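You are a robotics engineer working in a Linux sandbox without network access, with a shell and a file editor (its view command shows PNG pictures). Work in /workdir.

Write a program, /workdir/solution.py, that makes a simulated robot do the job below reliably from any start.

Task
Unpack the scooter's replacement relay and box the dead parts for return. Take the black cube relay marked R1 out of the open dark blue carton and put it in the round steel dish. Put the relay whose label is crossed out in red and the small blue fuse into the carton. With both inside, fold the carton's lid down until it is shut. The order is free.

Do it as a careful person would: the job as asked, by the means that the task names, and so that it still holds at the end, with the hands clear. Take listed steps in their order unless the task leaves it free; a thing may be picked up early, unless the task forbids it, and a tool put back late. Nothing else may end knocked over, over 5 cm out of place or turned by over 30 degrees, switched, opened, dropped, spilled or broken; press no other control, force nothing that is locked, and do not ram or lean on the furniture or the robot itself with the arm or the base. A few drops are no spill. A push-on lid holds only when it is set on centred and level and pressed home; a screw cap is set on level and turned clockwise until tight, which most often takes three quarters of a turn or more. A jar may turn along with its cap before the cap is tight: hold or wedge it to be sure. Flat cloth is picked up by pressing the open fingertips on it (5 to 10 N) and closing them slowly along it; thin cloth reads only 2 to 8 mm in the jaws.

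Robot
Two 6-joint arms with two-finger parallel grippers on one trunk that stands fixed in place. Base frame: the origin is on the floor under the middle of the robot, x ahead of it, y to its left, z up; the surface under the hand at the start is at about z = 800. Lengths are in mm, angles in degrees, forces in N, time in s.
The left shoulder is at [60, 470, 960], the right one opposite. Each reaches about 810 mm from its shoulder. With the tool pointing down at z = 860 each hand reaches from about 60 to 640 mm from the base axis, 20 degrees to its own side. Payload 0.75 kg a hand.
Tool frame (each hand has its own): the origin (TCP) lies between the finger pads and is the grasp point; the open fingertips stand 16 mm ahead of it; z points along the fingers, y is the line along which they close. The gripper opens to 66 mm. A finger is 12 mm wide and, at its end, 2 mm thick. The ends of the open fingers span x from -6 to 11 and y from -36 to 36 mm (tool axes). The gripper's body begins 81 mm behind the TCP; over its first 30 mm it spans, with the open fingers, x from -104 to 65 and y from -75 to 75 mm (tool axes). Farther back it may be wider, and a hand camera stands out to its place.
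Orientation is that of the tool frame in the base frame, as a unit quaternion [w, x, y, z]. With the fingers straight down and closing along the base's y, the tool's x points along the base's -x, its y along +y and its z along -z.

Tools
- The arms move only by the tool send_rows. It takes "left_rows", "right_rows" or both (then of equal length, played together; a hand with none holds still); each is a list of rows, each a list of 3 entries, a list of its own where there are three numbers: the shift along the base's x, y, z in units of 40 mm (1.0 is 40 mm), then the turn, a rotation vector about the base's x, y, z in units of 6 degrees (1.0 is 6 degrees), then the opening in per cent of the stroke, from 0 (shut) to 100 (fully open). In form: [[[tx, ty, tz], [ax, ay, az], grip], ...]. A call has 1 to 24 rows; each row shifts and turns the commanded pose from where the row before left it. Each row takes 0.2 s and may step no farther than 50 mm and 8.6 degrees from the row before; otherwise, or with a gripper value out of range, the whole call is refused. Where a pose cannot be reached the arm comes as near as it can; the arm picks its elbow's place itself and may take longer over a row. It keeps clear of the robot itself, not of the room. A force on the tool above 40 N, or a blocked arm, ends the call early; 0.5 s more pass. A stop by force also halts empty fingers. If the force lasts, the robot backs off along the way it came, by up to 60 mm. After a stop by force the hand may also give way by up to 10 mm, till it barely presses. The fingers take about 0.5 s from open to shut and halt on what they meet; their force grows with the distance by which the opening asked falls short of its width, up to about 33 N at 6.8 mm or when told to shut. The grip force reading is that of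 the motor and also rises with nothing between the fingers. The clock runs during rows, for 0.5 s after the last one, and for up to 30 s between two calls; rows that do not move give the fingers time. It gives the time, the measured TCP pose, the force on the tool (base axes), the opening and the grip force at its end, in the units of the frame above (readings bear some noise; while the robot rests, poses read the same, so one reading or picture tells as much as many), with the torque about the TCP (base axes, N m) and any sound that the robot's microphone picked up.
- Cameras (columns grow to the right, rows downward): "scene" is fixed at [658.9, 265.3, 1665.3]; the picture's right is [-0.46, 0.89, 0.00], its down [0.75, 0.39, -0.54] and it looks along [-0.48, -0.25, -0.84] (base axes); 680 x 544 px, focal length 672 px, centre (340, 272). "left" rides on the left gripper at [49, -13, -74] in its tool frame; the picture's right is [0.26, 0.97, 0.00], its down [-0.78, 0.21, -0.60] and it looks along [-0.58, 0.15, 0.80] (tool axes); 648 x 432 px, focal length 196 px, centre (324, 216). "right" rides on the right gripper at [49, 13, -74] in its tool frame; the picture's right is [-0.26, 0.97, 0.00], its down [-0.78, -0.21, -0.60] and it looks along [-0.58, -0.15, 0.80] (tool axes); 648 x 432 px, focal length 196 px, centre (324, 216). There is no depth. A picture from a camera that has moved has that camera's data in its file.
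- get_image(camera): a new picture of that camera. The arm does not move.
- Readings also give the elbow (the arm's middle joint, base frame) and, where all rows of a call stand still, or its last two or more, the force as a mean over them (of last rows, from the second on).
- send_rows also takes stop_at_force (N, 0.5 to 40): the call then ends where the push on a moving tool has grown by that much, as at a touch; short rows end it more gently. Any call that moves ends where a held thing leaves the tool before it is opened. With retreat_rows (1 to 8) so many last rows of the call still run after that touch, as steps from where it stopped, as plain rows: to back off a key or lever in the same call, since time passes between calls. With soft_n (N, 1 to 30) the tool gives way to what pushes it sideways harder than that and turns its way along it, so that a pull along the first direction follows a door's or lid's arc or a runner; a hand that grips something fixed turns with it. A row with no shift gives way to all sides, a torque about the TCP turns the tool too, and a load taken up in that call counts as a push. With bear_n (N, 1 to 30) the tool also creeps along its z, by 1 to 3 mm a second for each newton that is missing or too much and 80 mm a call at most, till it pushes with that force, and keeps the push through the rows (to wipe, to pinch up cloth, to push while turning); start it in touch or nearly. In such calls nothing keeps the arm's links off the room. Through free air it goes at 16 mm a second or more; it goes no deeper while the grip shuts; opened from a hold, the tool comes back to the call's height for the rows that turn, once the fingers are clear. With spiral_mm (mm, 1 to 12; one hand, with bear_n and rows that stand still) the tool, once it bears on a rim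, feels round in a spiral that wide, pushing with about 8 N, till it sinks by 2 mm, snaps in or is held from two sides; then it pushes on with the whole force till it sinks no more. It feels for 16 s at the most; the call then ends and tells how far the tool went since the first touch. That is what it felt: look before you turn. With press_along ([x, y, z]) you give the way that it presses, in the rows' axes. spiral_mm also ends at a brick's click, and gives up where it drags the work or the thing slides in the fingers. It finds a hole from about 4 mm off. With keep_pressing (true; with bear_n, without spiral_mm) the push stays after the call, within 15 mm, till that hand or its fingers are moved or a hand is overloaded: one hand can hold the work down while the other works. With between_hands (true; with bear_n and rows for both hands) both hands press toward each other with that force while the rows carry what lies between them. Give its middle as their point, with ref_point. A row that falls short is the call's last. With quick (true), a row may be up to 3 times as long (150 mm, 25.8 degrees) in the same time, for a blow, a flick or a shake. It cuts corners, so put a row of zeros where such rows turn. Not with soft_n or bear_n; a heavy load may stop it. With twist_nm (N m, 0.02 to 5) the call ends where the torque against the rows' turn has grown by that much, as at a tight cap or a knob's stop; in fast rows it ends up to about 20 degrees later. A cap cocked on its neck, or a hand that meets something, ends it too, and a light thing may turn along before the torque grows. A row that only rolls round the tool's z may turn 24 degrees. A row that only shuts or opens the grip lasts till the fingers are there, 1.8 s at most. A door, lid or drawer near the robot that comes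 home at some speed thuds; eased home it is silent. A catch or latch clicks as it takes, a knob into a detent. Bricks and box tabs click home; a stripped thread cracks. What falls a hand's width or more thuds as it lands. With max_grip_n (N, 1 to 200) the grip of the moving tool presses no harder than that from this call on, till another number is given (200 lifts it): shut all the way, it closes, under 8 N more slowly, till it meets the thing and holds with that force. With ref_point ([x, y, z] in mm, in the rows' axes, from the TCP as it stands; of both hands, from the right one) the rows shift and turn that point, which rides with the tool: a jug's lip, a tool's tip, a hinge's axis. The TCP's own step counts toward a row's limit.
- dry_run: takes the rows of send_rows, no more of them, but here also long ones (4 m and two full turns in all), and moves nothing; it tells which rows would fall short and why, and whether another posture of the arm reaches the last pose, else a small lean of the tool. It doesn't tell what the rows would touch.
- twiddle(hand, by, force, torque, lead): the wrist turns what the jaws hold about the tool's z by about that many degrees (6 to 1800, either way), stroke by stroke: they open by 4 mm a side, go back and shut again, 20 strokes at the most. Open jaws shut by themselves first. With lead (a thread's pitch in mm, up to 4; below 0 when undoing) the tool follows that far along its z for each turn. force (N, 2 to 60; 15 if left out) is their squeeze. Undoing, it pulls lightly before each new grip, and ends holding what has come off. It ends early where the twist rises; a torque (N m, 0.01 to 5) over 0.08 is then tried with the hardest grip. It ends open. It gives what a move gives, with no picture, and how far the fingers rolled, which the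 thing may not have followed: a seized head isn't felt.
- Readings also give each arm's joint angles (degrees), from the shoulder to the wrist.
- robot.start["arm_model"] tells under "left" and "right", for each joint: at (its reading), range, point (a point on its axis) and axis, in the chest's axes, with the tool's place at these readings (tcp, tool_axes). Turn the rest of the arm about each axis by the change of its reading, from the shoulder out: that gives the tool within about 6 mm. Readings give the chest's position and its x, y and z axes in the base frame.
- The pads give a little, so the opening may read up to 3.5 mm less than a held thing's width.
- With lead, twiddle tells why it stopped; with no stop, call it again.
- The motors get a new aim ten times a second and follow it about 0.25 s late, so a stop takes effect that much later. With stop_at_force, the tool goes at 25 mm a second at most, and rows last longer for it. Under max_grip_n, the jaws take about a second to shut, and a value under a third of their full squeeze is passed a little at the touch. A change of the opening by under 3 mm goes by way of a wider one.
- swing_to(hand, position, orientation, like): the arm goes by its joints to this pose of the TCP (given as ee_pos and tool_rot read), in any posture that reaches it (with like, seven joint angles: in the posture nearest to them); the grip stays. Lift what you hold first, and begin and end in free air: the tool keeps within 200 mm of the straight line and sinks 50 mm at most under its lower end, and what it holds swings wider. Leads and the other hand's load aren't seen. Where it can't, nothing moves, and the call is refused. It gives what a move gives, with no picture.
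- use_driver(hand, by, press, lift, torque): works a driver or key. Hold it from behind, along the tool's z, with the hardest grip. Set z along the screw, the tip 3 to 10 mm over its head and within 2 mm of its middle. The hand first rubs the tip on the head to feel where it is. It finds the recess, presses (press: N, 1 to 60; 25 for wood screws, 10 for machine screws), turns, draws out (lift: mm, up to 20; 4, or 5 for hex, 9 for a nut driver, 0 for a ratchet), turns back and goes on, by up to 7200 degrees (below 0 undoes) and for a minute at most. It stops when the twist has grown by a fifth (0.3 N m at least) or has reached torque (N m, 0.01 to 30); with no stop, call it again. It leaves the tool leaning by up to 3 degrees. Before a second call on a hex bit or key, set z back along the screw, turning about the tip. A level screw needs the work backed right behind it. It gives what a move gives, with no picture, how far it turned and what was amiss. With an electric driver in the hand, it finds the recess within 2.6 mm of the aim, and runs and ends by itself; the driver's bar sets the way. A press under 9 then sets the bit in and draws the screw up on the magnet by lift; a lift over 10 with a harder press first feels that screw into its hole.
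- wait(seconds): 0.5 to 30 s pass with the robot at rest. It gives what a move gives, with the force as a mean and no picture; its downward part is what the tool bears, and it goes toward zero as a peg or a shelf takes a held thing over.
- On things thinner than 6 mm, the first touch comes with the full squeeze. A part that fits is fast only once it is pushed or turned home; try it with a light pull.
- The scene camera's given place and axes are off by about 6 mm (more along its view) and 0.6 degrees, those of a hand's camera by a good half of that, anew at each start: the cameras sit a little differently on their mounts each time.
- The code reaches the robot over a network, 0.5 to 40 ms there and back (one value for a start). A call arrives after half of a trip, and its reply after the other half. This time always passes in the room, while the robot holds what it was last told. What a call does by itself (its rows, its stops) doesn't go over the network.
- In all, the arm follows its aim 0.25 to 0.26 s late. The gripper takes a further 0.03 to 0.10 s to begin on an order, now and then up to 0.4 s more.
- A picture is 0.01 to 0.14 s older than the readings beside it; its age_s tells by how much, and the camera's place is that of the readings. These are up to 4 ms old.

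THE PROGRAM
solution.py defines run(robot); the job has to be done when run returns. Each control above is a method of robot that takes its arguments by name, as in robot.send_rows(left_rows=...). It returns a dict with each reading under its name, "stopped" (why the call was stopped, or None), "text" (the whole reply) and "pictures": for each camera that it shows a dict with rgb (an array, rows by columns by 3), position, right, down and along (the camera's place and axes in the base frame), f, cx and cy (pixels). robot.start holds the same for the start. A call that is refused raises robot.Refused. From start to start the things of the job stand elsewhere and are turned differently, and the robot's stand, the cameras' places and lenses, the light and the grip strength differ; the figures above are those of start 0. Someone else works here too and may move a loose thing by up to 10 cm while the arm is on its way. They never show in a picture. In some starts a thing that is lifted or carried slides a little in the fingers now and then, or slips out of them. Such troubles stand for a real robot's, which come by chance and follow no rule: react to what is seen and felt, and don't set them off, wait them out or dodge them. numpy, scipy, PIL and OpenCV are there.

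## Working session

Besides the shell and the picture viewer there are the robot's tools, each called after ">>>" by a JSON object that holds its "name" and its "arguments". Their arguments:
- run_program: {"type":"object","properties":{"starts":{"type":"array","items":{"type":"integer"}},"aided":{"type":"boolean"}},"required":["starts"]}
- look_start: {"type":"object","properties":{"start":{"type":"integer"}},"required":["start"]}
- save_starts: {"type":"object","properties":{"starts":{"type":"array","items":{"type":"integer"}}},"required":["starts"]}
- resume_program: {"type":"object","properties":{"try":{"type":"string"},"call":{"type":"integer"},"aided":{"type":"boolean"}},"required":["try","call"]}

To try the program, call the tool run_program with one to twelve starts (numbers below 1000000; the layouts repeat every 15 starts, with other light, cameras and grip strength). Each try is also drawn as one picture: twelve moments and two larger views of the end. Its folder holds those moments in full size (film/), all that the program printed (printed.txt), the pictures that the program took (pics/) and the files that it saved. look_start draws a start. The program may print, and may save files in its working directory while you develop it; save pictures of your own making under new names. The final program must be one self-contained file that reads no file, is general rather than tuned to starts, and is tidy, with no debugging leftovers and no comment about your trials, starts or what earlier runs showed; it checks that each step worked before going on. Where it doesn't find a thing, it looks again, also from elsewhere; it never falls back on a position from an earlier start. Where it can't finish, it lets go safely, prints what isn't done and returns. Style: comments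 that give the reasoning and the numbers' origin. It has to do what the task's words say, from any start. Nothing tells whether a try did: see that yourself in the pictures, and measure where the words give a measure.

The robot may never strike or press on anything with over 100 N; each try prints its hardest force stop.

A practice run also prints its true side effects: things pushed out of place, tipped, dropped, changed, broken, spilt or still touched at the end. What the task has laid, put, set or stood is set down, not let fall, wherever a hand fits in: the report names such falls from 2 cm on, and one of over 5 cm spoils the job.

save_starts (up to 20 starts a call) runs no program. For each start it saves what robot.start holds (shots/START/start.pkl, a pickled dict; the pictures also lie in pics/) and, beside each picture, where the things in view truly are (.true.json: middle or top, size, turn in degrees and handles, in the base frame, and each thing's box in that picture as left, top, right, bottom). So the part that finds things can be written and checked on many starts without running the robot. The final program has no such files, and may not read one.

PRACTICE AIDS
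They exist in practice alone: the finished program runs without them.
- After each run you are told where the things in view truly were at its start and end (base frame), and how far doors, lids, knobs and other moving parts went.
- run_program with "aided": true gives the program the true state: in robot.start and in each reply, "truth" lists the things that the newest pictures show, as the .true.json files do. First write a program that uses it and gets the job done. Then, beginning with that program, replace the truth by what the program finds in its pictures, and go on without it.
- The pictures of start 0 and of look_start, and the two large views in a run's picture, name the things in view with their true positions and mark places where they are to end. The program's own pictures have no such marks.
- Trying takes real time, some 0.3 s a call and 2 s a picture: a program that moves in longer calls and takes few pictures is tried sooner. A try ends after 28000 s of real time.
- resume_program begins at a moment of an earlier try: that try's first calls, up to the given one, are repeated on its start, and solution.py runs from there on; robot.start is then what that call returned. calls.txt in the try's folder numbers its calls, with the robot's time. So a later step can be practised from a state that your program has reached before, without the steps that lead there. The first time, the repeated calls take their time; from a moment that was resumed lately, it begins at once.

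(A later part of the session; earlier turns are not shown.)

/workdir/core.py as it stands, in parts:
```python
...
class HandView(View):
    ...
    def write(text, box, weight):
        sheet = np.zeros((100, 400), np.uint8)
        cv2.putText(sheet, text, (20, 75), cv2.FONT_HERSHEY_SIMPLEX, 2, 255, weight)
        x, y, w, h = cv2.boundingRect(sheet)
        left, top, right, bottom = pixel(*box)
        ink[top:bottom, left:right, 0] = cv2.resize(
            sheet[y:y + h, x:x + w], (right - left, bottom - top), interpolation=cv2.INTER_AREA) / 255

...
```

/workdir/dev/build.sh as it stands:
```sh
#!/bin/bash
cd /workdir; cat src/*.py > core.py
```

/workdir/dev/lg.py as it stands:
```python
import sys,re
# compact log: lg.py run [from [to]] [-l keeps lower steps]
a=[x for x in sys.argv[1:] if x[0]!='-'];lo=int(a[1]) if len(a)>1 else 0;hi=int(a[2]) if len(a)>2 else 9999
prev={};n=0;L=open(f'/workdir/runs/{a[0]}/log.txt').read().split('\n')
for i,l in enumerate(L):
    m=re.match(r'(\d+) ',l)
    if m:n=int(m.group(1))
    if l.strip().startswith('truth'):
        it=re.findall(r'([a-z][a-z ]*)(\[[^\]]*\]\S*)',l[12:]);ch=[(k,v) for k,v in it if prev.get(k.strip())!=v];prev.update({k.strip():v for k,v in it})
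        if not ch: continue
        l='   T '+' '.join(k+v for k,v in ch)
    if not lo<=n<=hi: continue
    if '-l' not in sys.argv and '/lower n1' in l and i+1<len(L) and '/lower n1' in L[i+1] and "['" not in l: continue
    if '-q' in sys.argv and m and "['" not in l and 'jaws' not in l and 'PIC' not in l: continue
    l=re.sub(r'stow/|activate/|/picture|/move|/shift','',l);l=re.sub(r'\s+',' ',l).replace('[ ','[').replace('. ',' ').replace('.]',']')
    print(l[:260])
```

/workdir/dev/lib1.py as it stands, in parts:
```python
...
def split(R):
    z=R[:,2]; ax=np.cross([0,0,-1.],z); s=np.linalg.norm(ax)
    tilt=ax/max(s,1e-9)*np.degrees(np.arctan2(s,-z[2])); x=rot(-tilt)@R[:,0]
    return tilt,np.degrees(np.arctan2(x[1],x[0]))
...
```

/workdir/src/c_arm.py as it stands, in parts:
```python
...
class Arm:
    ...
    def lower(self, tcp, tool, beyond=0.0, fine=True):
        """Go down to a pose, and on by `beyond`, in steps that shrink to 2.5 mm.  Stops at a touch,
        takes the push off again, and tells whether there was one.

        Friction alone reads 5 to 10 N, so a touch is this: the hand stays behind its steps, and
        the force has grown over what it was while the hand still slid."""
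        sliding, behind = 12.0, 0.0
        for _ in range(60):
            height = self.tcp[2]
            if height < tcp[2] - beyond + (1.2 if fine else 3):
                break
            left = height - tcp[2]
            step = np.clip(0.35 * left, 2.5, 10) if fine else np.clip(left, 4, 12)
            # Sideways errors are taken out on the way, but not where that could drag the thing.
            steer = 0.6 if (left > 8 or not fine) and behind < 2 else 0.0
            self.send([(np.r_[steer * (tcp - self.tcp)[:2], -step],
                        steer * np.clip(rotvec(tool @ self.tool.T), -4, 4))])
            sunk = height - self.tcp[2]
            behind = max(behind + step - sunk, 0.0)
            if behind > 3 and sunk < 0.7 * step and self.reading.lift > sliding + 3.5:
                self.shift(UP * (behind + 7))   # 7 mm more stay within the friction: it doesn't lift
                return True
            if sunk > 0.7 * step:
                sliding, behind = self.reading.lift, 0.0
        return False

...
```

```bash
cd /workdir && sed -n '180,200p' runs/012_start1012/calls.txt | cut -c1-260; ls runs/012_start1012/pics | tail -12; ls runs/012_start1012/film; python3 dev/lg.py 013_start1009 150 200 -l | cut -c1-200
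```

```text
180 178.0 s get_image
181 182.5 s send_rows
182 183.2 s send_rows
183 186.6 s send_rows
184 186.6 s get_image
185 187.3 s send_rows
186 189.2 s send_rows
187 191.1 s send_rows
188 192.6 s send_rows
189 193.9 s send_rows
190 195.3 s send_rows
191 196.6 s send_rows
192 197.9 s send_rows
193 199.3 s send_rows
194 200.0 s send_rows
195 200.7 s send_rows
196 201.4 s send_rows
197 202.2 s send_rows
198 202.9 s send_rows
199 203.6 s send_rows
200 204.3 s send_rows
165_right.json
165_right.png
184_scene.json
184_scene.png
188_right.json
188_right.png
204_right.json
204_right.png
209_scene.json
209_scene.png
234_left.json
234_left.png
00_0s.png
01_11s.png
02_31s.png
03_45s.png
04_62s.png
05_82s.png
06_104s.png
07_117s.png
08_141s.png
09_161s.png
10_187s.png
11_212s.png
150 t166 r pick/lower n1 d[-0.5 -0 -12 ] p[446.1 -218.5 888.2] h-147 F[1.9, 1.1, 5.5] w46.3 g0.1 r526 
151 t167 r pick/lower n1 d[-0.4 0.1 -12 ] p[445.3 -219 875.6] h-147 F[2.8, 1.6, 5.6] w46.3 g0.1 r523 
152 t168 r pick/lower n1 d[0.2 0.4 -9.2] p[445.7 -218.7 866.1] h-147 F[1.8, 1.2, 5.5] w46.3 g0.0 r521 
153 PIC right pick/see/look
 seen crossed[441.6 -221.3 800 ]303 upright 0.94 dish [341 266.5 800 ] carton [338.8 1.7 0.6 95.5] (0, 3)
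154 t169 r pick n1 d[0.2 0.2 0 ] p[444.8 -219.3 862.7] h-147 F[-15.6, -10.6, -0.2] w46.3 g0.0 r521 
155 t170 r pick n1 d[1.1 0.8 3.4] p[445.5 -218.1 865.6] h-147 F[-13.7, -9.1, 0.4] w46.3 g0.0 r523 
156 t170 r pick/lower n1 d[0.2 -0.3 -10 ] p[447.9 -216.8 860.8] h-147 F[0.5, 1.7, 5.3] w46.3 g0.0 r523 
157 t171 r pick/lower n1 d[0 0 -9.2] p[448.4 -216.5 851.8] h-147 F[1.5, 1.2, 6.1] w46.3 g0.1 r522 
158 t172 r pick/lower n1 d[-1.5 -1.2 -6.1] p[446.7 -217.7 845.1] h-147 F[2.2, 2.3, 5.4] w46.3 g0.1 r519 
159 t172 r pick/lower n1 d[-0.5 -0.5 -3.7] p[445.7 -218.1 841.6] h-147 F[1.0, 1.4, 5.5] w46.3 g0.0 r517 
160 t173 r pick/lower n1 d[0 0 -2.5] p[445.9 -218.2 838.7] h-147 F[2.4, -0.3, 6.0] w46.3 g0.0 r517 
161 t174 r pick/lower n1 d[0 0 -2.5] p[446 -218.3 837 ] h-147 F[1.3, 0.2, 5.5] w46.3 g0.0 r517 
162 t175 r pick/lower n1 d[0 0 -2.5] p[446.1 -218.2 834.9] h-147 F[1.9, 2.1, 5.3] w46.3 g0.1 r517 
163 t176 r pick/jaws n1 d[0 0 0] p[446.3 -218.6 833.5] h-147 F[4.4, 3.0, 7.3] w27.8 g33.1 r516 
164 t177 r pick/jaws n1 d[0 0 0] p[446.3 -218.6 833.5] h-147 F[3.7, 3.5, 6.7] w27.8 g33.3 r516 
165 t179 r pick/rise n6 d[0 0 111.5] p[444.1 -219.9 921.5] h-147 F[1.6, 0.8, -8.3] w27.8 g32.9 r541 
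166 t179 r pick/rise n1 d[0 0 23.5] p[445.9 -218.9 945 ] h-147 F[1.8, 0.3, -7.5] w27.8 g33.6 r550 
167 PIC scene put/scene
 T crossed[440 -226 932]-57.0/3
168 t181 r put/travel n6 d[-154.9 0 0 ] p[294.8 -218.3 959 ] h-147 F[12.3, 11.1, -0.4] w27.8 g33.1 r444 
169 t182 r put/travel n1 d[-3.8 -0.5 -14 ] p[289.6 -218.4 948.4] h-147 F[8.8, 7.4, 0.9] w27.8 g32.7 r435 
170 t187 r put/travel n24 d[47 216.2 -7.2] p[332.6 -8.2 944.8] h17 F[-8.5, -16.5, -2.6] w27.8 g33.3 r534 
171 t189 r put/travel n4 d[7.8 36 -1.2] p[341.8 28.9 941.7] h44 F[-10.4, -19.1, -2.7] w27.8 g32.6 r556 
172 PIC right put/look
 T crossed[346 30 928]134.0/3
 seen dish [339.5 265 800 ] carton [335.6 2.1 0.8 97.5] (37, 0)
173 t190 r put n1 d[-0.7 5.4 -1.7] p[340.3 34.3 940.3] h46 F[-9.3, -18.3, -2.9] w27.8 g32.6 r556 
174 t191 r put/lower n1 d[0.5 -0 -10 ] p[342.6 37 935 ] h45 F[1.5, 1.5, 5.3] w27.8 g33.2 r555 
175 t192 r put/lower n1 d[0 0 -10] p[342.4 36.7 925 ] h45 F[1.4, 2.2, 4.9] w27.8 g33.4 r551 
176 t192 r put/lower n1 d[-0.8 -1.4 -10 ] p[341.5 34.6 913.8] h45 F[-0.4, -1.7, 3.8] w27.8 g33.1 r547 
177 t193 r put/lower n1 d[-0.2 -0.2 -10 ] p[340.9 34.4 903.5] h45 F[-0.9, -5.2, 3.4] w27.8 g33.1 r544 
178 t194 r put/lower n1 d[0.1 -0 -10 ] p[341.2 34.9 894.1] h45 F[1.5, 3.2, 5.2] w27.8 g33.2 r542 
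179 t195 r put/lower n1 d[-0.1 -0.3 -10 ] p[340.9 33.9 883.5] h45 F[-2.0, -3.1, 2.9] w27.8 g32.3 r542 
180 t195 r put/lower n1 d[0.1 0.2 -10 ] p[339.9 34.2 874.3] h45 F[1.1, 2.7, 4.5] w27.8 g33.0 r538 
181 t196 r put/lower n1 d[0.7 0.1 -10 ] p[340.8 33.8 865.2] h45 F[1.5, 2.2, 4.4] w27.8 g33.2 r536 
182 t197 r put/lower n1 d[0.2 0.3 -7.1] p[341 34.5 856.7] h45 F[-0.6, 1.8, 4.7] w27.8 g32.8 r536 
183 t198 r put/lower n1 d[0.1 -0.1 -4.1] p[341.1 34.9 852.4] h45 F[1.2, 2.7, 5.0] w27.8 g33.2 r535 
184 t198 r put/lower n1 d[0 0 -2.6] p[340.9 35.1 850.2] h45 F[1.2, 1.9, 5.6] w27.8 g32.9 r535 
185 t199 r put/lower n1 d[0 0 -2.5] p[340.9 35.4 848.3] h45 F[0.6, 2.0, 4.7] w27.8 g32.9 r535 
186 t200 r put/lower n1 d[0 0 -2.5] p[341 35.6 845.6] h45 F[0.1, 2.5, 5.2] w27.8 g33.0 r534 
187 t200 r put/lower n1 d[0 0 -2.5] p[340.8 34.5 842.4] h45 F[-2.0, -4.0, 4.8] w27.8 g33.4 r534 
188 t201 r put/lower n1 d[0 0 -2.5] p[340.8 35 840.2] h45 F[1.6, 1.3, 5.2] w27.8 g32.8 r533 
189 t202 r put/lower n1 d[0 0 -2.5] p[341 35.1 837.8] h45 F[0.0, 0.6, 6.9] w27.8 g33.5 r533 
190 t203 r put/lower n1 d[0 0 -2.5] p[341.2 35.8 837.8] h45 F[0.3, 0.5, 7.9] w27.8 g33.2 r533 
191 t203 r put/lower n1 d[0 0 -2.5] p[341.8 36.4 837.5] h45 F[0.5, 1.7, 9.8] w27.8 g32.9 r533 
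192 t204 r put/lower n1 d[0 0 -2.5] p[342 36.7 837.4] h45 F[2.3, 5.6, 13.2] w27.8 g33.1 r533 
193 t205 r put/lower n1 d[0 0 14.1] p[341.6 35.7 837.4] h45 F[0.7, 1.0, 2.1] w27.8 g32.9 r533 
194 t206 r put/jaws n1 d[0 0 0] p[340.8 33.8 836.6] h45 F[1.3, 2.1, 0.7] w45.8 g0.0 r533 
195 t208 r put/rise n6 d[0 0 108.4] p[339.8 33.7 924.2] h45 F[1.1, 1.5, -7.7] w45.8 g0.1 r559 
196 t208 r put/rise n1 d[0 0 20.8] p[340.1 34.6 943.7] h45 F[0.7, 2.4, -7.6] w45.8 g0.1 r566 
197 PIC right put/look
 T crossed[347 36 824]135.0/0 control[339 -1 836]-90.0/0
 seen crossed[344 38.7 804 ]135 upright 0.93 blue fu[325.5 -12 804 ]-168 flat 0.98 dish [339.5 263.5 800 ] carton [335.6 1.9 0.7 98.9] (46, 0)
The crossed-out relay is in its place.
198 t211 r shut_lid/travel n10 d[-52 -253.3 61.7] p[297.1 -215.3 1032.7] h-1 F[10.7, 8.7, 1.5] w0.0 g25.2 r358 
199 t212 r shut_lid/travel n1 d[-8.9 -3.4 -27.3] p[285.6 -219.9 1011.9] h0 F[3.3, 1.7, 4.4] w0.0 g25.1 r339 
200 t214 r shut_lid/travel n7 d[199 44 -6.4] p[481.1 -177.4 1002.1] h1 F[-15.1, -4.7, -3.1] w0.0 g25.6 r503 
```

View /workdir/runs/012_start1012/film.png

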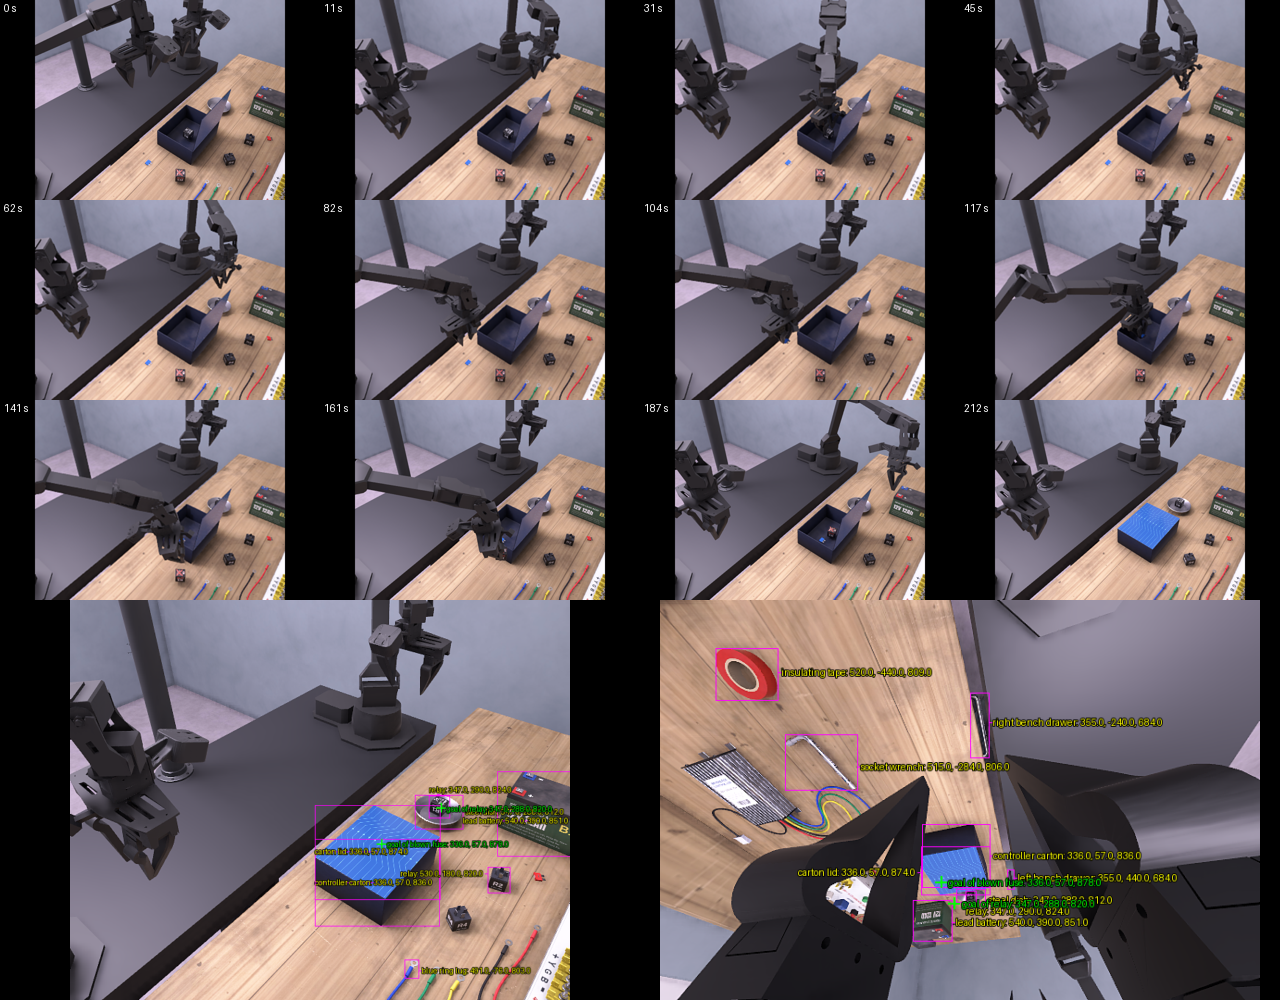

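```bash
cd /workdir && python3 dev/lg.py 013_start1009 128 149 -l | cut -c1-200; python3 dev/lg.py 011_start22 0 999 -l | grep -B14 -A1 Setback | cut -c1-200 | head -70
```

```text
128 PIC right pick/see/look
129 PIC scene pick/see/look/track_carton/scene
 seen crossed[441.5 -221.2 800 ]303 upright 0.93 blue fu[325.1 -7.9 804 ]-156 flat 0.99 dish [341 266.5 800 ] carton [338.8 1.7 0.6 95.5] (19, 22)
130 t134 r pick/travel n2 d[35.4 -38.2 0 ] p[471.8 -256.2 944.3] h-57 F[-13.0, -8.0, -0.7] w46.3 g0.2 r492 
131 t137 r pick/travel n14 d[-0.3 -0.8 0.6] p[475.6 -257.5 944.8] h-146 F[-19.3, -9.5, -4.2] w46.3 g0.2 r551 
132 t138 r pick/travel n2 d[-29.9 39.1 -4.8] p[447.7 -222.6 924.2] h-147 F[19.7, 11.9, 0.7] w46.3 g0.2 r541 
133 t139 r pick/travel n1 d[-2 4.1 15.8] p[444.9 -216.8 938.7] h-147 F[19.1, 11.7, -0.2] w46.3 g0.0 r540 
134 PIC right pick/see/look
 seen crossed[441 -221.3 800 ]303 upright 0.92 blue fu[324.1 -8.2 804 ]-163 flat 0.99 dish [341 266.5 800 ] carton [338.8 1.7 0.6 95.5] (0, 2)
135 t144 r pick n1 d[0.4 -1.7 1.3] p[445.1 -216.6 939.6] h-147 F[6.7, 4.4, -4.8] w46.3 g0.1 r541 
136 t145 r pick/lower n1 d[0.1 -1.2 -12 ] p[443.9 -217.5 930.7] h-147 F[17.2, 13.1, 0.9] w46.3 g0.1 r536 
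137 t146 r pick/lower n1 d[0.8 -0.6 -12 ] p[444.6 -218.2 923.2] h-147 F[8.3, 6.1, 0.2] w46.3 g0.2 r532 
138 t146 r pick/lower n1 d[0 0 -12] p[446.3 -218.2 920.1] h-147 F[4.7, 3.5, 3.8] w46.3 g0.1 r531 
139 t147 r pick/lower n1 d[0 0 -12] p[446.1 -218.3 912.2] h-147 F[1.9, 1.4, 4.8] w46.3 g0.0 r527 
140 t148 r pick/lower n1 d[0 0 24.4] p[444.4 -219.4 923.2] h-147 F[-7.7, -4.8, -4.8] w46.3 g0.0 r533 
Setback: something is in the way over the crossed-out relay.
141 t149 r recover/rise n1 d[0 0 21.8] p[443.8 -219.7 937.4] h-147 F[0.3, -1.2, -7.6] w46.3 g0.0 r539 
142 t156 r pick/travel n1 d[1.5 1.2 2.6] p[444.8 -218.6 941.2] h-147 F[-0.8, -0.7, -6.1] w46.3 g0.2 r540 
143 PIC right pick/see/look
 seen crossed[441.3 -221.2 800 ]303 upright 0.93 blue fu[324.4 -8.2 804 ]-163 flat 0.99 dish [341 266.5 800 ] carton [338.8 1.7 0.6 95.5] (0, 2)
144 t162 r pick n1 d[0.8 0.2 -1.2] p[446.2 -217.5 943.8] h-147 F[-5.1, -2.9, -4.8] w46.3 g0.1 r541 
145 t162 r pick/lower n1 d[-0.4 -0.5 -12 ] p[446.8 -216.8 939.4] h-147 F[9.8, 5.9, 3.8] w46.3 g0.0 r539 
146 t163 r pick/lower n1 d[0 0 -12] p[446.2 -217.3 929.7] h-147 F[7.7, 5.4, 3.0] w46.3 g0.0 r534 
147 t164 r pick/lower n1 d[-0.4 -0.7 -12 ] p[446.4 -217.6 924.3] h-147 F[2.0, 1.6, 5.1] w46.3 g0.2 r533 
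148 t165 r pick/lower n1 d[0 0 -12] p[446.1 -218 912.4] h-147 F[1.2, 1.3, 5.5] w46.3 g0.1 r528 
149 t165 r pick/lower n1 d[-0.3 -0.2 -12 ] p[446.4 -218.3 899.2] h-147 F[0.1, -0.8, 5.6] w46.3 g0.1 r528 
98 PIC right put/look
 T blown f[336 29 929]-89.0/96
 seen dish [347 287.5 800 ] carton [336.4 49.5 -1.5 95.2] (52, 0)
99 t100 r put n1 d[-4.5 -3.1 -4.3] p[321.5 26.7 932.9] h-0 F[6.6, 13.5, 4.2] w18.2 g32.8 r573 
100 t101 r put n1 d[-1.8 -0.9 7.1] p[319.6 25.5 931.2] h-0 F[8.1, 13.7, 1.2] w18.2 g33.1 r572 
101 t102 r put n1 d[0.1 0.2 8.8] p[317.9 24.8 931.3] h0 F[8.4, 17.8, -0.9] w18.2 g32.9 r573 
102 t103 r put n1 d[1.8 0.9 8.7] p[319 26.6 938 ] h0 F[6.7, 14.2, -4.1] w18.2 g32.9 r573 
103 t104 r put/lower n1 d[0.4 -0.5 -10 ] p[318.7 26.6 930.1] h0 F[14.1, 31.7, 2.6] w18.2 g32.8 r570 
104 t104 r put/lower n1 d[0.6 -0.5 -10 ] p[319.2 26 920.8] h0 F[13.0, 28.3, 2.3] w18.2 g33.4 r566 
105 t105 r put/lower n1 d[0.3 -0.1 -10 ] p[319.9 25.6 914.8] h-0 F[10.4, 21.7, 1.6] w18.2 g32.7 r564 
106 t106 r put/lower n1 d[0 0 -10] p[319.9 25.2 907.1] h-1 F[10.0, 22.1, 1.9] w18.2 g33.6 r561 
107 t106 r put/lower n1 d[-0.1 0.3 -10 ] p[320.4 26.3 903.5] h-1 F[4.9, 11.4, 2.4] w18.2 g33.1 r559 
108 t107 r put/lower n1 d[0 0 -10] p[321.7 27.9 901.3] h-0 F[5.1, 8.2, 5.6] w18.2 g33.0 r558 
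109 t108 r put/lower n1 d[0 0 21.2] p[319.8 23.4 906.1] h-0 F[-5.6, -13.6, -6.6] w18.2 g32.9 r560 
Setback: the blue fuse did not touch down where it should.
110 t109 r recover/rise n2 d[0 0 38.9] p[320.5 25.4 942.1] h0 F[-4.5, -10.4, -7.4] w18.2 g33.0 r573 
--
136 t128 r put/lower n1 d[0 0 11.3] p[319.2 24.6 824.1] h-0 F[-2.4, -5.4, 0.5] w18.2 g33.1 r547 
137 t129 r put/jaws n1 d[0 0 0] p[318.7 22.4 824.2] h-0 F[-6.3, -14.4, 1.1] w35.1 g0.0 r547 
138 t130 r put/rise n6 d[0 0 120.8] p[318.3 20.7 920 ] h1 F[-1.2, -2.6, -9.4] w35.1 g0.1 r572 
139 t131 r put/rise n1 d[0 0 25] p[318.5 21.4 944.7] h1 F[-0.5, -1.6, -9.1] w35.1 g0.0 r580 
140 PIC right put/look
 T blown f[330 23 806]-90.0/87 carton [422 50 949]95.1/
 seen blue fu[322.6 22.9 804 ]180 flat 0.99 dish [347 290.5 800 ] carton [335.1 47.8 -0.8 100.1] (52, 1)
The blue fuse is in its place.
141 t140 r pick/travel n24 d[-26.4 -140.3 0 ] p[295.9 -112.2 962.4] h-171 F[11.9, 16.9, 1.1] w46.2 g0.1 r470 
142 t143 r pick/travel n9 d[-9.9 -52.6 0 ] p[286.1 -165 965.9] h123 F[12.8, 13.6, 1.8] w46.2 g0.1 r420 
143 t144 r pick/travel n1 d[-3.9 -6.6 -21.1] p[281.8 -172.6 946.7] h124 F[13.0, 11.6, 0.0] w46.2 g0.0 r400 
144 t145 r pick/travel n5 d[136.7 53.4 -6.7] p[417.5 -121.3 949 ] h125 F[-17.2, -12.5, -4.9] w46.2 g0.0 r522 
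145 PIC right pick/see/look
146 PIC scene pick/see/look/track_carton/scene
Setback: the carton is not where it was.
147 t151 r find/survey/park/travel n21 d[-197.5 -188.7 121 ] p[223.2 -305.3 1065.4] h-90 F[10.8, 8.1, 5.5] w46.2 g0.0 r380 
```

```bash
cd /workdir && cat > dev/fz.py <<'EOF'
import re,glob,numpy as np,sys
np.set_printoptions(precision=1,suppress=True,linewidth=200)
def parse(f):
    R=[]
    for l in open(f):
        m=re.match(r'(\d+) t(\d+) (\w) (\S*) n(\d+) d\[(.*?)\] p\[(.*?)\] h(\S+) F\[(.*?)\] w(\S+) g(\S+) r(\d+)',l)
        if m:
            g=m.groups();R.append(dict(n=int(g[0]),side=g[2],where=g[3],rows=int(g[4]),d=np.array(g[5].split(),float),p=np.array(g[6].split(),float),F=np.array(g[8].split(','),float),w=float(g[9]),r=float(g[11])))
    return R
if __name__=='__main__':
  for f in sorted(glob.glob('/workdir/runs/01*/log.txt')):
    R=parse(f);out=[]
    for s in 'lr':
        fr=[b['F'][2] for a,b in zip(R,R[1:]) if b['side']==s==a['side'] and 'lower' in b['where'] and b['d'][2]<0 and a['p'][2]-b['p'][2]>0.7*-b['d'][2] and 'lid' not in b['where']]
        al=[b['F'][2] for b in R if b['side']==s and b['p'][2]>900 and 'lid' not in b['where']]
        if fr: out.append(f"{s}: slide {np.percentile(fr,[10,50,90,100])} all-high max {max(al):.1f}")
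    print(f.split('/')[-2],*out)
EOF
python3 dev/fz.py
```

```text
010_start0 l: slide [5.4 6.2 6.9 7.4] all-high max 7.8 r: slide [4.9 6.1 7.  7.6] all-high max 7.4
010_start11 l: slide [5.5 6.4 7.3 7.4] all-high max 7.9 r: slide [2.1 5.5 6.6 7.2] all-high max 7.0
010_start16 l: slide [5.1 5.8 7.3 7.5] all-high max 6.7 r: slide [4.9 5.9 6.6 6.8] all-high max 6.8
010_start18 l: slide [5.3 6.3 6.9 7.2] all-high max 6.9 r: slide [ 5.2  6.1  6.9 10.6] all-high max 7.9
010_start5 l: slide [5.  6.9 8.1 9.3] all-high max 8.8 r: slide [4.9 6.  6.6 7. ] all-high max 7.9
010_start8 l: slide [5.1 6.1 7.2 8.1] all-high max 7.5 r: slide [4.8 5.8 6.  6.7] all-high max 7.3
011_start0 l: slide [5.8 6.5 7.1 8.2] all-high max 7.7 r: slide [2.8 5.4 6.5 7.4] all-high max 7.7
011_start16 l: slide [4.7 6.  7.1 7.5] all-high max 7.0 r: slide [4.2 5.2 6.4 7.3] all-high max 6.9
011_start21 l: slide [4.2 5.6 6.3 7.1] all-high max 7.9 r: slide [ 5.   6.   6.8 11.5] all-high max 8.5
011_start22 l: slide [5.  6.2 7.  7.7] all-high max 7.3 r: slide [2.4 5.7 6.8 8.6] all-high max 8.0
011_start25 l: slide [5.3 6.5 7.5 7.8] all-high max 7.8 r: slide [2.7 5.1 6.1 8.6] all-high max 6.9
011_start8 l: slide [5.2 6.2 7.3 7.6] all-high max 7.3 r: slide [4.7 5.6 6.4 7.3] all-high max 7.1
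013_start1009 l: slide [5.6 6.5 7.2 7.8] all-high max 8.3 r: slide [3.6 5.3 6.2 6.9] all-high max 6.2
013_start1012 l: slide [5.7 6.2 7.1 7.4] all-high max 7.8 r: slide [4.3 6.1 6.8 9.3] all-high max 7.9
```

```bash
cd /workdir && python3 - <<'EOF'
import re
p='src/c_arm.py';s=open(p).read()
s=s.replace('''        Friction alone reads 5 to 10 N, so a touch is this: the hand stays behind its steps, and
        the force has grown over what it was while the hand still slid."""''','''        Friction alone reads about 6 N, and the hand stalls for a while when a joint reverses.  So a
        touch is this: the hand stays behind its steps, and the force has grown over that of sliding
        by 3.5 N; by twice that where no touch is expected yet."""''')
s=s.replace("self.reading.lift > sliding + 3.5:","self.reading.lift > sliding + (7 if left > 5 else 3.5):")
s=s.replace("sliding, behind = self.reading.lift, 0.0","sliding, behind = max(self.reading.lift, 6.0), 0.0")
s=s.replace("sliding, behind = 12.0, 0.0","sliding, behind = 8.0, 0.0")
open(p,'w').write(s)
EOF
bash dev/build.sh
```

```text
(no output)
```

>>> {"name": "run_program", "arguments": {"starts": [104,207,310,413,516,629,734,842], "aided": true}}

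```text
start 104: the program ran to its end; ended at 262 s after 256 calls; force stops 0; side effects: none; picture: runs/014_start104/film.png
truly, at the start (base frame, mm): relay middle [390.0, 0.0, 824.0], turned -90.0 degrees; steel dish middle [403.0, 170.0, 812.0], turned 13.0 degrees; crossed-out relay middle [509.0, -223.0, 820.0], turned -39.0 degrees; controller carton top [390.0, 0.0, 804.0], turned -90.0 degrees; blown fuse middle [347.0, -180.0, 802.0], turned -90.0 degrees; controller carton middle [390.0, 0.0, 836.0], turned -90.0 degrees; carton lid middle [472.0, 0.0, 949.0], turned to 95.0 degrees (shut 0.0, open 170.0); blue ring lug middle [541.0, -126.0, 803.0], turned -85.0 degrees; relay middle [560.0, 0.0, 820.0], turned -40.0 degrees; relay middle [580.0, 130.0, 820.0], turned -76.0 degrees; green ring lug middle [575.0, -114.0, 803.0], turned -89.0 degrees
truly, at the end (base frame, mm): relay middle [404.0, 173.0, 824.0], turned -90.0 degrees; steel dish middle [402.0, 171.0, 812.0], turned 13.0 degrees; controller carton middle [388.0, 5.0, 836.0], turned -91.0 degrees; carton lid middle [388.0, 5.0, 874.0], turned to -0.0 degrees (shut 0.0, open 170.0); lead battery middle [590.0, 340.0, 851.0], turned 2.0 degrees; right bench drawer middle [405.0, -290.0, 684.0], slid to 0.0 (shut 0.0, open 320.0); socket wrench middle [565.0, -334.0, 806.0], turned -81.0 degrees; left bench drawer middle [405.0, 390.0, 684.0], slid to 0.0 (shut 0.0, open 320.0)
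truly, parts that move: carton lid turns from 0 (shut) to 170 (open) degrees: 95 at the start, -0 to 95 on the way, -0 at the end; left bench drawer slides from 0 (shut) to 320 (open) mm: 0 at the start, 0 to 0 on the way, 0 at the end; right bench drawer slides from 0 (shut) to 320 (open) mm: 0 at the start, 0 to 0 on the way, 0 at the end; tester power switch turns from -16 (shut) to 16 (open) degrees: -16 at the start, -16 to -16 on the way, -16 at the end; relay test button slides from 0 (shut) to 4 (open) mm: -0 at the start, -0 to -0 on the way, -0 at the end
The relay R1 is in its place.
The blue fuse is in its place.
The crossed-out relay is in its place.
Setback: the left arm does not get there.
The lid is shut.
calls 256 pics 30 cpu 23

start 207: the program ran to its end; ended at 223 s after 215 calls; force stops 0; side effects: none; picture: runs/014_start207/film.png
truly, at the start (base frame, mm): relay middle [340.0, 0.0, 824.0], turned -90.0 degrees; steel dish middle [336.0, 223.0, 812.0], turned 6.0 degrees; crossed-out relay middle [445.0, -176.0, 820.0], turned -93.0 degrees; controller carton top [340.0, 0.0, 804.0], turned -90.0 degrees; blown fuse middle [297.0, -180.0, 802.0], turned -90.0 degrees; controller carton middle [340.0, 0.0, 836.0], turned -90.0 degrees; carton lid middle [422.0, 0.0, 949.0], turned to 95.0 degrees (shut 0.0, open 170.0); blue ring lug middle [491.0, -126.0, 803.0], turned -85.0 degrees; green ring lug middle [525.0, -114.0, 803.0], turned -89.0 degrees; relay middle [510.0, 0.0, 820.0], turned -40.0 degrees; relay middle [530.0, 130.0, 820.0], turned -76.0 degrees; yellow ring lug middle [559.0, -102.0, 803.0], turned -93.0 degrees; socket wrench middle [515.0, -334.0, 806.0], turned -82.0 degrees; blue phase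 wire middle [573.0, -229.0, 804.0]; green phase wire middle [594.0, -214.0, 804.0]; yellow phase wire middle [614.0, -200.0, 804.0]
truly, at the end (base frame, mm): relay middle [336.0, 226.0, 824.0], turned -89.0 degrees; steel dish middle [336.0, 223.0, 812.0], turned 7.0 degrees; controller carton middle [335.0, 2.0, 836.0], turned -90.0 degrees; carton lid middle [335.0, 2.0, 874.0], turned to -0.0 degrees (shut 0.0, open 170.0); socket wrench middle [515.0, -334.0, 806.0], turned -82.0 degrees; lead battery middle [540.0, 340.0, 851.0], turned 2.0 degrees; right bench drawer middle [355.0, -290.0, 684.0], slid to 0.0 (shut 0.0, open 320.0); blue ring lug middle [491.0, -126.0, 803.0], turned -85.0 degrees; left bench drawer middle [355.0, 390.0, 684.0], slid to 0.0 (shut 0.0, open 320.0); red bench probe middle [528.0, 404.0, 805.0], turned -174.0 degrees; insulating tape middle [520.0, -490.0, 809.0], turned -90.0 degrees; relay middle [530.0, 130.0, 820.0], turned -76.0 degrees; green ring lug middle [525.0, -114.0, 803.0], turned -89.0 degrees; blue phase wire middle [573.0, -229.0, 804.0]
truly, parts that move: carton lid turns from 0 (shut) to 170 (open) degrees: 95 at the start, -0 to 95.1 on the way, -0 at the end; left bench drawer slides from 0 (shut) to 320 (open) mm: 0 at the start, 0 to 0 on the way, 0 at the end; right bench drawer slides from 0 (shut) to 320 (open) mm: 0 at the start, 0 to 0 on the way, 0 at the end; tester power switch turns from -16 (shut) to 16 (open) degrees: -16 at the start, -16 to -16 on the way, -16 at the end; relay test button slides from 0 (shut) to 4 (open) mm: -0 at the start, -0 to -0 on the way, -0 at the end
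The relay R1 is in its place.
The blue fuse is in its place.
The crossed-out relay is in its place.
The lid is shut.
calls 215 pics 27 cpu 26

start 310: the program ran to its end; ended at 203 s after 205 calls; force stops 0; side effects: none; picture: runs/014_start310/film.png
truly, at the start (base frame, mm): relay middle [340.0, 50.0, 824.0], turned -90.0 degrees; steel dish middle [298.0, 302.0, 812.0], turned 126.0 degrees; crossed-out relay middle [448.0, -182.0, 820.0], turned 10.0 degrees; controller carton top [340.0, 50.0, 804.0], turned -90.0 degrees; blown fuse middle [297.0, -130.0, 802.0], turned -90.0 degrees; controller carton middle [340.0, 50.0, 836.0], turned -90.0 degrees; carton lid middle [422.0, 50.0, 949.0], turned to 95.0 degrees (shut 0.0, open 170.0); blue ring lug middle [491.0, -76.0, 803.0], turned -85.0 degrees; relay middle [510.0, 50.0, 820.0], turned -40.0 degrees; green ring lug middle [525.0, -64.0, 803.0], turned -89.0 degrees; relay middle [530.0, 180.0, 820.0], turned -76.0 degrees; yellow ring lug middle [559.0, -52.0, 803.0], turned -93.0 degrees
truly, at the end (base frame, mm): relay middle [297.0, 307.0, 824.0], turned -91.0 degrees; steel dish middle [298.0, 302.0, 812.0], turned 126.0 degrees; controller carton middle [337.0, 51.0, 836.0], turned -90.0 degrees; carton lid middle [337.0, 51.0, 874.0], turned to -0.0 degrees (shut 0.0, open 170.0); socket wrench middle [515.0, -284.0, 806.0], turned -81.0 degrees; lead battery middle [540.0, 390.0, 851.0], turned 2.0 degrees; right bench drawer middle [355.0, -240.0, 684.0], slid to 0.0 (shut 0.0, open 320.0); insulating tape middle [520.0, -440.0, 809.0], turned -90.0 degrees; relay middle [530.0, 180.0, 820.0], turned -76.0 degrees; left bench drawer middle [355.0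, 440.0, 684.0], slid to 0.0 (shut 0.0, open 320.0); red bench probe middle [528.0, 454.0, 805.0], turned -174.0 degrees; blue ring lug middle [491.0, -76.0, 803.0], turned -85.0 degrees
truly, parts that move: carton lid turns from 0 (shut) to 170 (open) degrees: 95 at the start, -0 to 95.2 on the way, -0 at the end; left bench drawer slides from 0 (shut) to 320 (open) mm: 0 at the start, 0 to 0 on the way, 0 at the end; right bench drawer slides from 0 (shut) to 320 (open) mm: 0 at the start, 0 to 0 on the way, 0 at the end; relay test button slides from 0 (shut) to 4 (open) mm: -0 at the start, -0 to -0 on the way, -0 at the end
The relay R1 is in its place.
The blue fuse is in its place.
The crossed-out relay is in its place.
The lid is shut.
calls 205 pics 27 cpu 25

start 413: the program ran to its end; ended at 214 s after 210 calls; force stops 0; side effects: none; picture: runs/014_start413/film.png
truly, at the start (base frame, mm): relay middle [390.0, 50.0, 824.0], turned -90.0 degrees; steel dish middle [357.0, 339.0, 812.0], turned 21.0 degrees; crossed-out relay middle [446.0, -279.0, 820.0], turned -101.0 degrees; controller carton top [390.0, 50.0, 804.0], turned -90.0 degrees; blown fuse middle [347.0, -130.0, 802.0], turned -90.0 degrees; controller carton middle [390.0, 50.0, 836.0], turned -90.0 degrees; carton lid middle [472.0, 50.0, 949.0], turned to 95.0 degrees (shut 0.0, open 170.0); relay middle [580.0, 180.0, 820.0], turned -76.0 degrees; relay middle [560.0, 50.0, 820.0], turned -40.0 degrees; blue ring lug middle [541.0, -76.0, 803.0], turned -85.0 degrees; green ring lug middle [575.0, -64.0, 803.0], turned -89.0 degrees
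truly, at the end (base frame, mm): relay middle [352.0, 342.0, 824.0], turned -45.0 degrees; steel dish middle [357.0, 339.0, 812.0], turned 21.0 degrees; controller carton middle [385.0, 52.0, 836.0], turned -90.0 degrees; carton lid middle [385.0, 52.0, 874.0], turned to -0.0 degrees (shut 0.0, open 170.0); socket wrench middle [565.0, -284.0, 806.0], turned -82.0 degrees; right bench drawer middle [405.0, -240.0, 684.0], slid to 0.0 (shut 0.0, open 320.0); lead battery middle [590.0, 390.0, 851.0], turned 2.0 degrees
truly, parts that move: carton lid turns from 0 (shut) to 170 (open) degrees: 95 at the start, -0 to 95.6 on the way, -0 at the end; left bench drawer slides from 0 (shut) to 320 (open) mm: 0 at the start, 0 to 0 on the way, 0 at the end; right bench drawer slides from 0 (shut) to 320 (open) mm: 0 at the start, 0 to 0 on the way, 0 at the end; tester power switch turns from -16 (shut) to 16 (open) degrees: -16 at the start, -16 to -16 on the way, -16 at the end
The relay R1 is in its place.
The blue fuse is in its place.
The crossed-out relay is in its place.
The lid is shut.
calls 210 pics 27 cpu 25

start 516: the program ran to its end; ended at 203 s after 211 calls; force stops 0; side effects: none; picture: runs/014_start516/film.png
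truly, at the start (base frame, mm): relay middle [340.0, 0.0, 824.0], turned -90.0 degrees; steel dish middle [411.0, 191.0, 812.0], turned 99.0 degrees; crossed-out relay middle [361.0, -284.0, 820.0], turned -76.0 degrees; controller carton top [340.0, 0.0, 804.0], turned -90.0 degrees; blown fuse middle [297.0, -180.0, 802.0], turned -90.0 degrees; controller carton middle [340.0, 0.0, 836.0], turned -90.0 degrees; carton lid middle [422.0, 0.0, 949.0], turned to 95.0 degrees (shut 0.0, open 170.0); relay middle [510.0, 0.0, 820.0], turned -40.0 degrees; relay middle [530.0, 130.0, 820.0], turned -76.0 degrees; blue ring lug middle [491.0, -126.0, 803.0], turned -85.0 degrees; green ring lug middle [525.0, -114.0, 803.0], turned -89.0 degrees; socket wrench middle [515.0, -334.0, 806.0], turned -82.0 degrees; yellow ring lug middle [559.0, -102.0, 803.0], turned -93.0 degrees; blue phase wire middle [573.0, -229.0, 804.0]
truly, at the end (base frame, mm): relay middle [409.0, 193.0, 824.0], turned -90.0 degrees; steel dish middle [408.0, 193.0, 812.0], turned 99.0 degrees; crossed-out relay middle [343.0, 27.0, 824.0], turned -60.0 degrees; controller carton middle [336.0, 2.0, 836.0], turned -90.0 degrees; carton lid middle [336.0, 2.0, 874.0], turned to -0.0 degrees (shut 0.0, open 170.0); lead battery middle [540.0, 340.0, 851.0], turned 2.0 degrees; socket wrench middle [515.0, -334.0, 806.0], turned -82.0 degrees; right bench drawer middle [355.0, -290.0, 684.0], slid to 0.0 (shut 0.0, open 320.0); left bench drawer middle [355.0, 390.0, 684.0], slid to 0.0 (shut 0.0, open 320.0); blue ring lug middle [491.0, -126.0, 803.0], turned -85.0 degrees; insulating tape middle [520.0, -490.0, 809.0], turned -90.0 degrees; relay middle [530.0, 130.0, 820.0], turned -76.0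 degrees; green ring lug middle [525.0, -114.0, 803.0], turned -89.0 degrees; blue phase wire middle [573.0, -229.0, 804.0]
truly, parts that move: carton lid turns from 0 (shut) to 170 (open) degrees: 95 at the start, -0 to 95.2 on the way, -0 at the end; left bench drawer slides from 0 (shut) to 320 (open) mm: 0 at the start, 0 to 0 on the way, 0 at the end; right bench drawer slides from 0 (shut) to 320 (open) mm: 0 at the start, 0 to 0 on the way, 0 at the end; relay test button slides from 0 (shut) to 4 (open) mm: -0 at the start, -0 to -0 on the way, -0 at the end
The relay R1 is in its place.
The blue fuse is in its place.
The crossed-out relay is in its place.
The lid is shut.
calls 211 pics 30 cpu 25

start 629: the program ran to its end; ended at 226 s after 220 calls; force stops 0; side effects: none; picture: runs/014_start629/film.png
truly, at the start (base frame, mm): relay middle [390.0, 0.0, 824.0], turned -90.0 degrees; steel dish middle [403.0, 170.0, 812.0], turned 13.0 degrees; crossed-out relay middle [509.0, -223.0, 820.0], turned -39.0 degrees; controller carton top [390.0, 0.0, 804.0], turned -90.0 degrees; blown fuse middle [347.0, -180.0, 802.0], turned -90.0 degrees; controller carton middle [390.0, 0.0, 836.0], turned -90.0 degrees; carton lid middle [472.0, 0.0, 949.0], turned to 95.0 degrees (shut 0.0, open 170.0); blue ring lug middle [541.0, -126.0, 803.0], turned -85.0 degrees; relay middle [580.0, 130.0, 820.0], turned -76.0 degrees; relay middle [560.0, 0.0, 820.0], turned -40.0 degrees
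truly, at the end (base frame, mm): relay middle [404.0, 171.0, 824.0], turned -90.0 degrees; steel dish middle [403.0, 170.0, 812.0], turned 13.0 degrees; controller carton middle [388.0, 4.0, 836.0], turned -90.0 degrees; carton lid middle [388.0, 4.0, 874.0], turned to -0.0 degrees (shut 0.0, open 170.0); right bench drawer middle [405.0, -290.0, 684.0], slid to 0.0 (shut 0.0, open 320.0); lead battery middle [590.0, 340.0, 851.0], turned 2.0 degrees; socket wrench middle [565.0, -334.0, 806.0], turned -81.0 degrees; left bench drawer middle [405.0, 390.0, 684.0], slid to 0.0 (shut 0.0, open 320.0)
truly, parts that move: carton lid turns from 0 (shut) to 170 (open) degrees: 95 at the start, -0 to 95.1 on the way, -0 at the end; left bench drawer slides from 0 (shut) to 320 (open) mm: 0 at the start, 0 to 0 on the way, 0 at the end; right bench drawer slides from 0 (shut) to 320 (open) mm: 0 at the start, 0 to 0 on the way, 0 at the end; tester power switch turns from -16 (shut) to 16 (open) degrees: -16 at the start, -16 to -16 on the way, -16 at the end; relay test button slides from 0 (shut) to 4 (open) mm: -0 at the start, -0 to -0 on the way, -0 at the end
The relay R1 is in its place.
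The blue fuse is in its place.
The crossed-out relay is in its place.
The lid is shut.
calls 220 pics 27 cpu 24

start 734: the program ran to its end; ended at 12 s after 15 calls; force stops 0; side effects: none; picture: runs/014_start734/film.png
truly, at the start (base frame, mm): relay middle [390.0, 0.0, 824.0], turned -90.0 degrees; steel dish middle [403.0, 170.0, 812.0], turned 13.0 degrees; crossed-out relay middle [509.0, -223.0, 820.0], turned -39.0 degrees; controller carton top [390.0, 0.0, 804.0], turned -90.0 degrees; blown fuse middle [347.0, -180.0, 802.0], turned -90.0 degrees; controller carton middle [390.0, 0.0, 836.0], turned -90.0 degrees; carton lid middle [472.0, 0.0, 949.0], turned to 95.0 degrees (shut 0.0, open 170.0); blue ring lug middle [541.0, -126.0, 803.0], turned -85.0 degrees; relay middle [560.0, 0.0, 820.0], turned -40.0 degrees; relay middle [580.0, 130.0, 820.0], turned -76.0 degrees; green ring lug middle [575.0, -114.0, 803.0], turned -89.0 degrees
truly, at the end (base frame, mm): relay middle [390.0, 0.0, 824.0], turned -90.0 degrees; steel dish middle [403.0, 170.0, 812.0], turned 13.0 degrees; crossed-out relay middle [509.0, -223.0, 820.0], turned -39.0 degrees; controller carton top [390.0, 0.0, 804.0], turned -90.0 degrees; blown fuse middle [347.0, -180.0, 802.0], turned -90.0 degrees; controller carton middle [390.0, 0.0, 836.0], turned -90.0 degrees; carton lid middle [472.0, 0.0, 949.0], turned to 95.0 degrees (shut 0.0, open 170.0); lead battery middle [590.0, 340.0, 851.0], turned 2.0 degrees; socket wrench middle [565.0, -334.0, 806.0], turned -81.0 degrees; right bench drawer middle [405.0, -290.0, 684.0], slid to 0.0 (shut 0.0, open 320.0); left bench drawer middle [405.0, 390.0, 684.0], slid to 0.0 (shut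 0.0, open 320.0)
truly, parts that move: carton lid turns from 0 (shut) to 170 (open) degrees: 95 at the start, 95 to 95 on the way, 95 at the end; left bench drawer slides from 0 (shut) to 320 (open) mm: 0 at the start, 0 to 0 on the way, 0 at the end; right bench drawer slides from 0 (shut) to 320 (open) mm: 0 at the start, 0 to 0 on the way, 0 at the end
Setback: the pictures of the carton don't agree.
Setback: the carton is not where it was.
Setback: the carton is not where it was.
Setback: the carton is not where it was.
Setback: the carton is not where it was.
Setback: the carton is not where it was.
Setback: the carton is not where it was.
Setback: the carton is not where it was.
Setback: the carton is not where it was.
Setback: the carton is not where it was.
Setback: the carton is not where it was.
Setback: the carton is not where it was.
calls 15 pics 13 cpu 7

start 842: the program ran to its end; ended at 204 s after 202 calls; force stops 0; side effects: none; picture: runs/014_start842/film.png
truly, at the start (base frame, mm): relay middle [340.0, 0.0, 824.0], turned -90.0 degrees; steel dish middle [307.0, 317.0, 812.0], turned -2.0 degrees; crossed-out relay middle [379.0, -224.0, 820.0], turned -45.0 degrees; controller carton top [340.0, 0.0, 804.0], turned -90.0 degrees; blown fuse middle [297.0, -180.0, 802.0], turned -90.0 degrees; controller carton middle [340.0, 0.0, 836.0], turned -90.0 degrees; carton lid middle [422.0, 0.0, 949.0], turned to 95.0 degrees (shut 0.0, open 170.0); relay middle [510.0, 0.0, 820.0], turned -40.0 degrees; blue ring lug middle [491.0, -126.0, 803.0], turned -85.0 degrees; relay middle [530.0, 130.0, 820.0], turned -76.0 degrees; green ring lug middle [525.0, -114.0, 803.0], turned -89.0 degrees; yellow ring lug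 middle [559.0, -102.0, 803.0], turned -93.0 degrees
truly, at the end (base frame, mm): relay middle [302.0, 320.0, 824.0], turned -44.0 degrees; steel dish middle [307.0, 317.0, 812.0], turned -2.0 degrees; controller carton middle [338.0, -3.0, 836.0], turned -90.0 degrees; carton lid middle [338.0, -3.0, 874.0], turned to -0.0 degrees (shut 0.0, open 170.0); lead battery middle [540.0, 340.0, 851.0], turned 2.0 degrees; socket wrench middle [515.0, -334.0, 806.0], turned -82.0 degrees; right bench drawer middle [355.0, -290.0, 684.0], slid to 0.0 (shut 0.0, open 320.0); left bench drawer middle [355.0, 390.0, 684.0], slid to 0.0 (shut 0.0, open 320.0); blue ring lug middle [491.0, -126.0, 803.0], turned -85.0 degrees; relay middle [530.0, 130.0, 820.0], turned -76.0 degrees; insulating tape middle [520.0, -490.0, 809.0], turned -90.0 degrees
truly, parts that move: carton lid turns from 0 (shut) to 170 (open) degrees: 95 at the start, -0 to 95.1 on the way, -0 at the end; left bench drawer slides from 0 (shut) to 320 (open) mm: 0 at the start, 0 to 0 on the way, 0 at the end; right bench drawer slides from 0 (shut) to 320 (open) mm: 0 at the start, 0 to 0 on the way, 0 at the end; tester power switch turns from -16 (shut) to 16 (open) degrees: -16 at the start, -16 to -16 on the way, -16 at the end
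The relay R1 is in its place.
The blue fuse is in its place.
The crossed-out relay is in its place.
The lid is shut.
calls 202 pics 27 cpu 30
```

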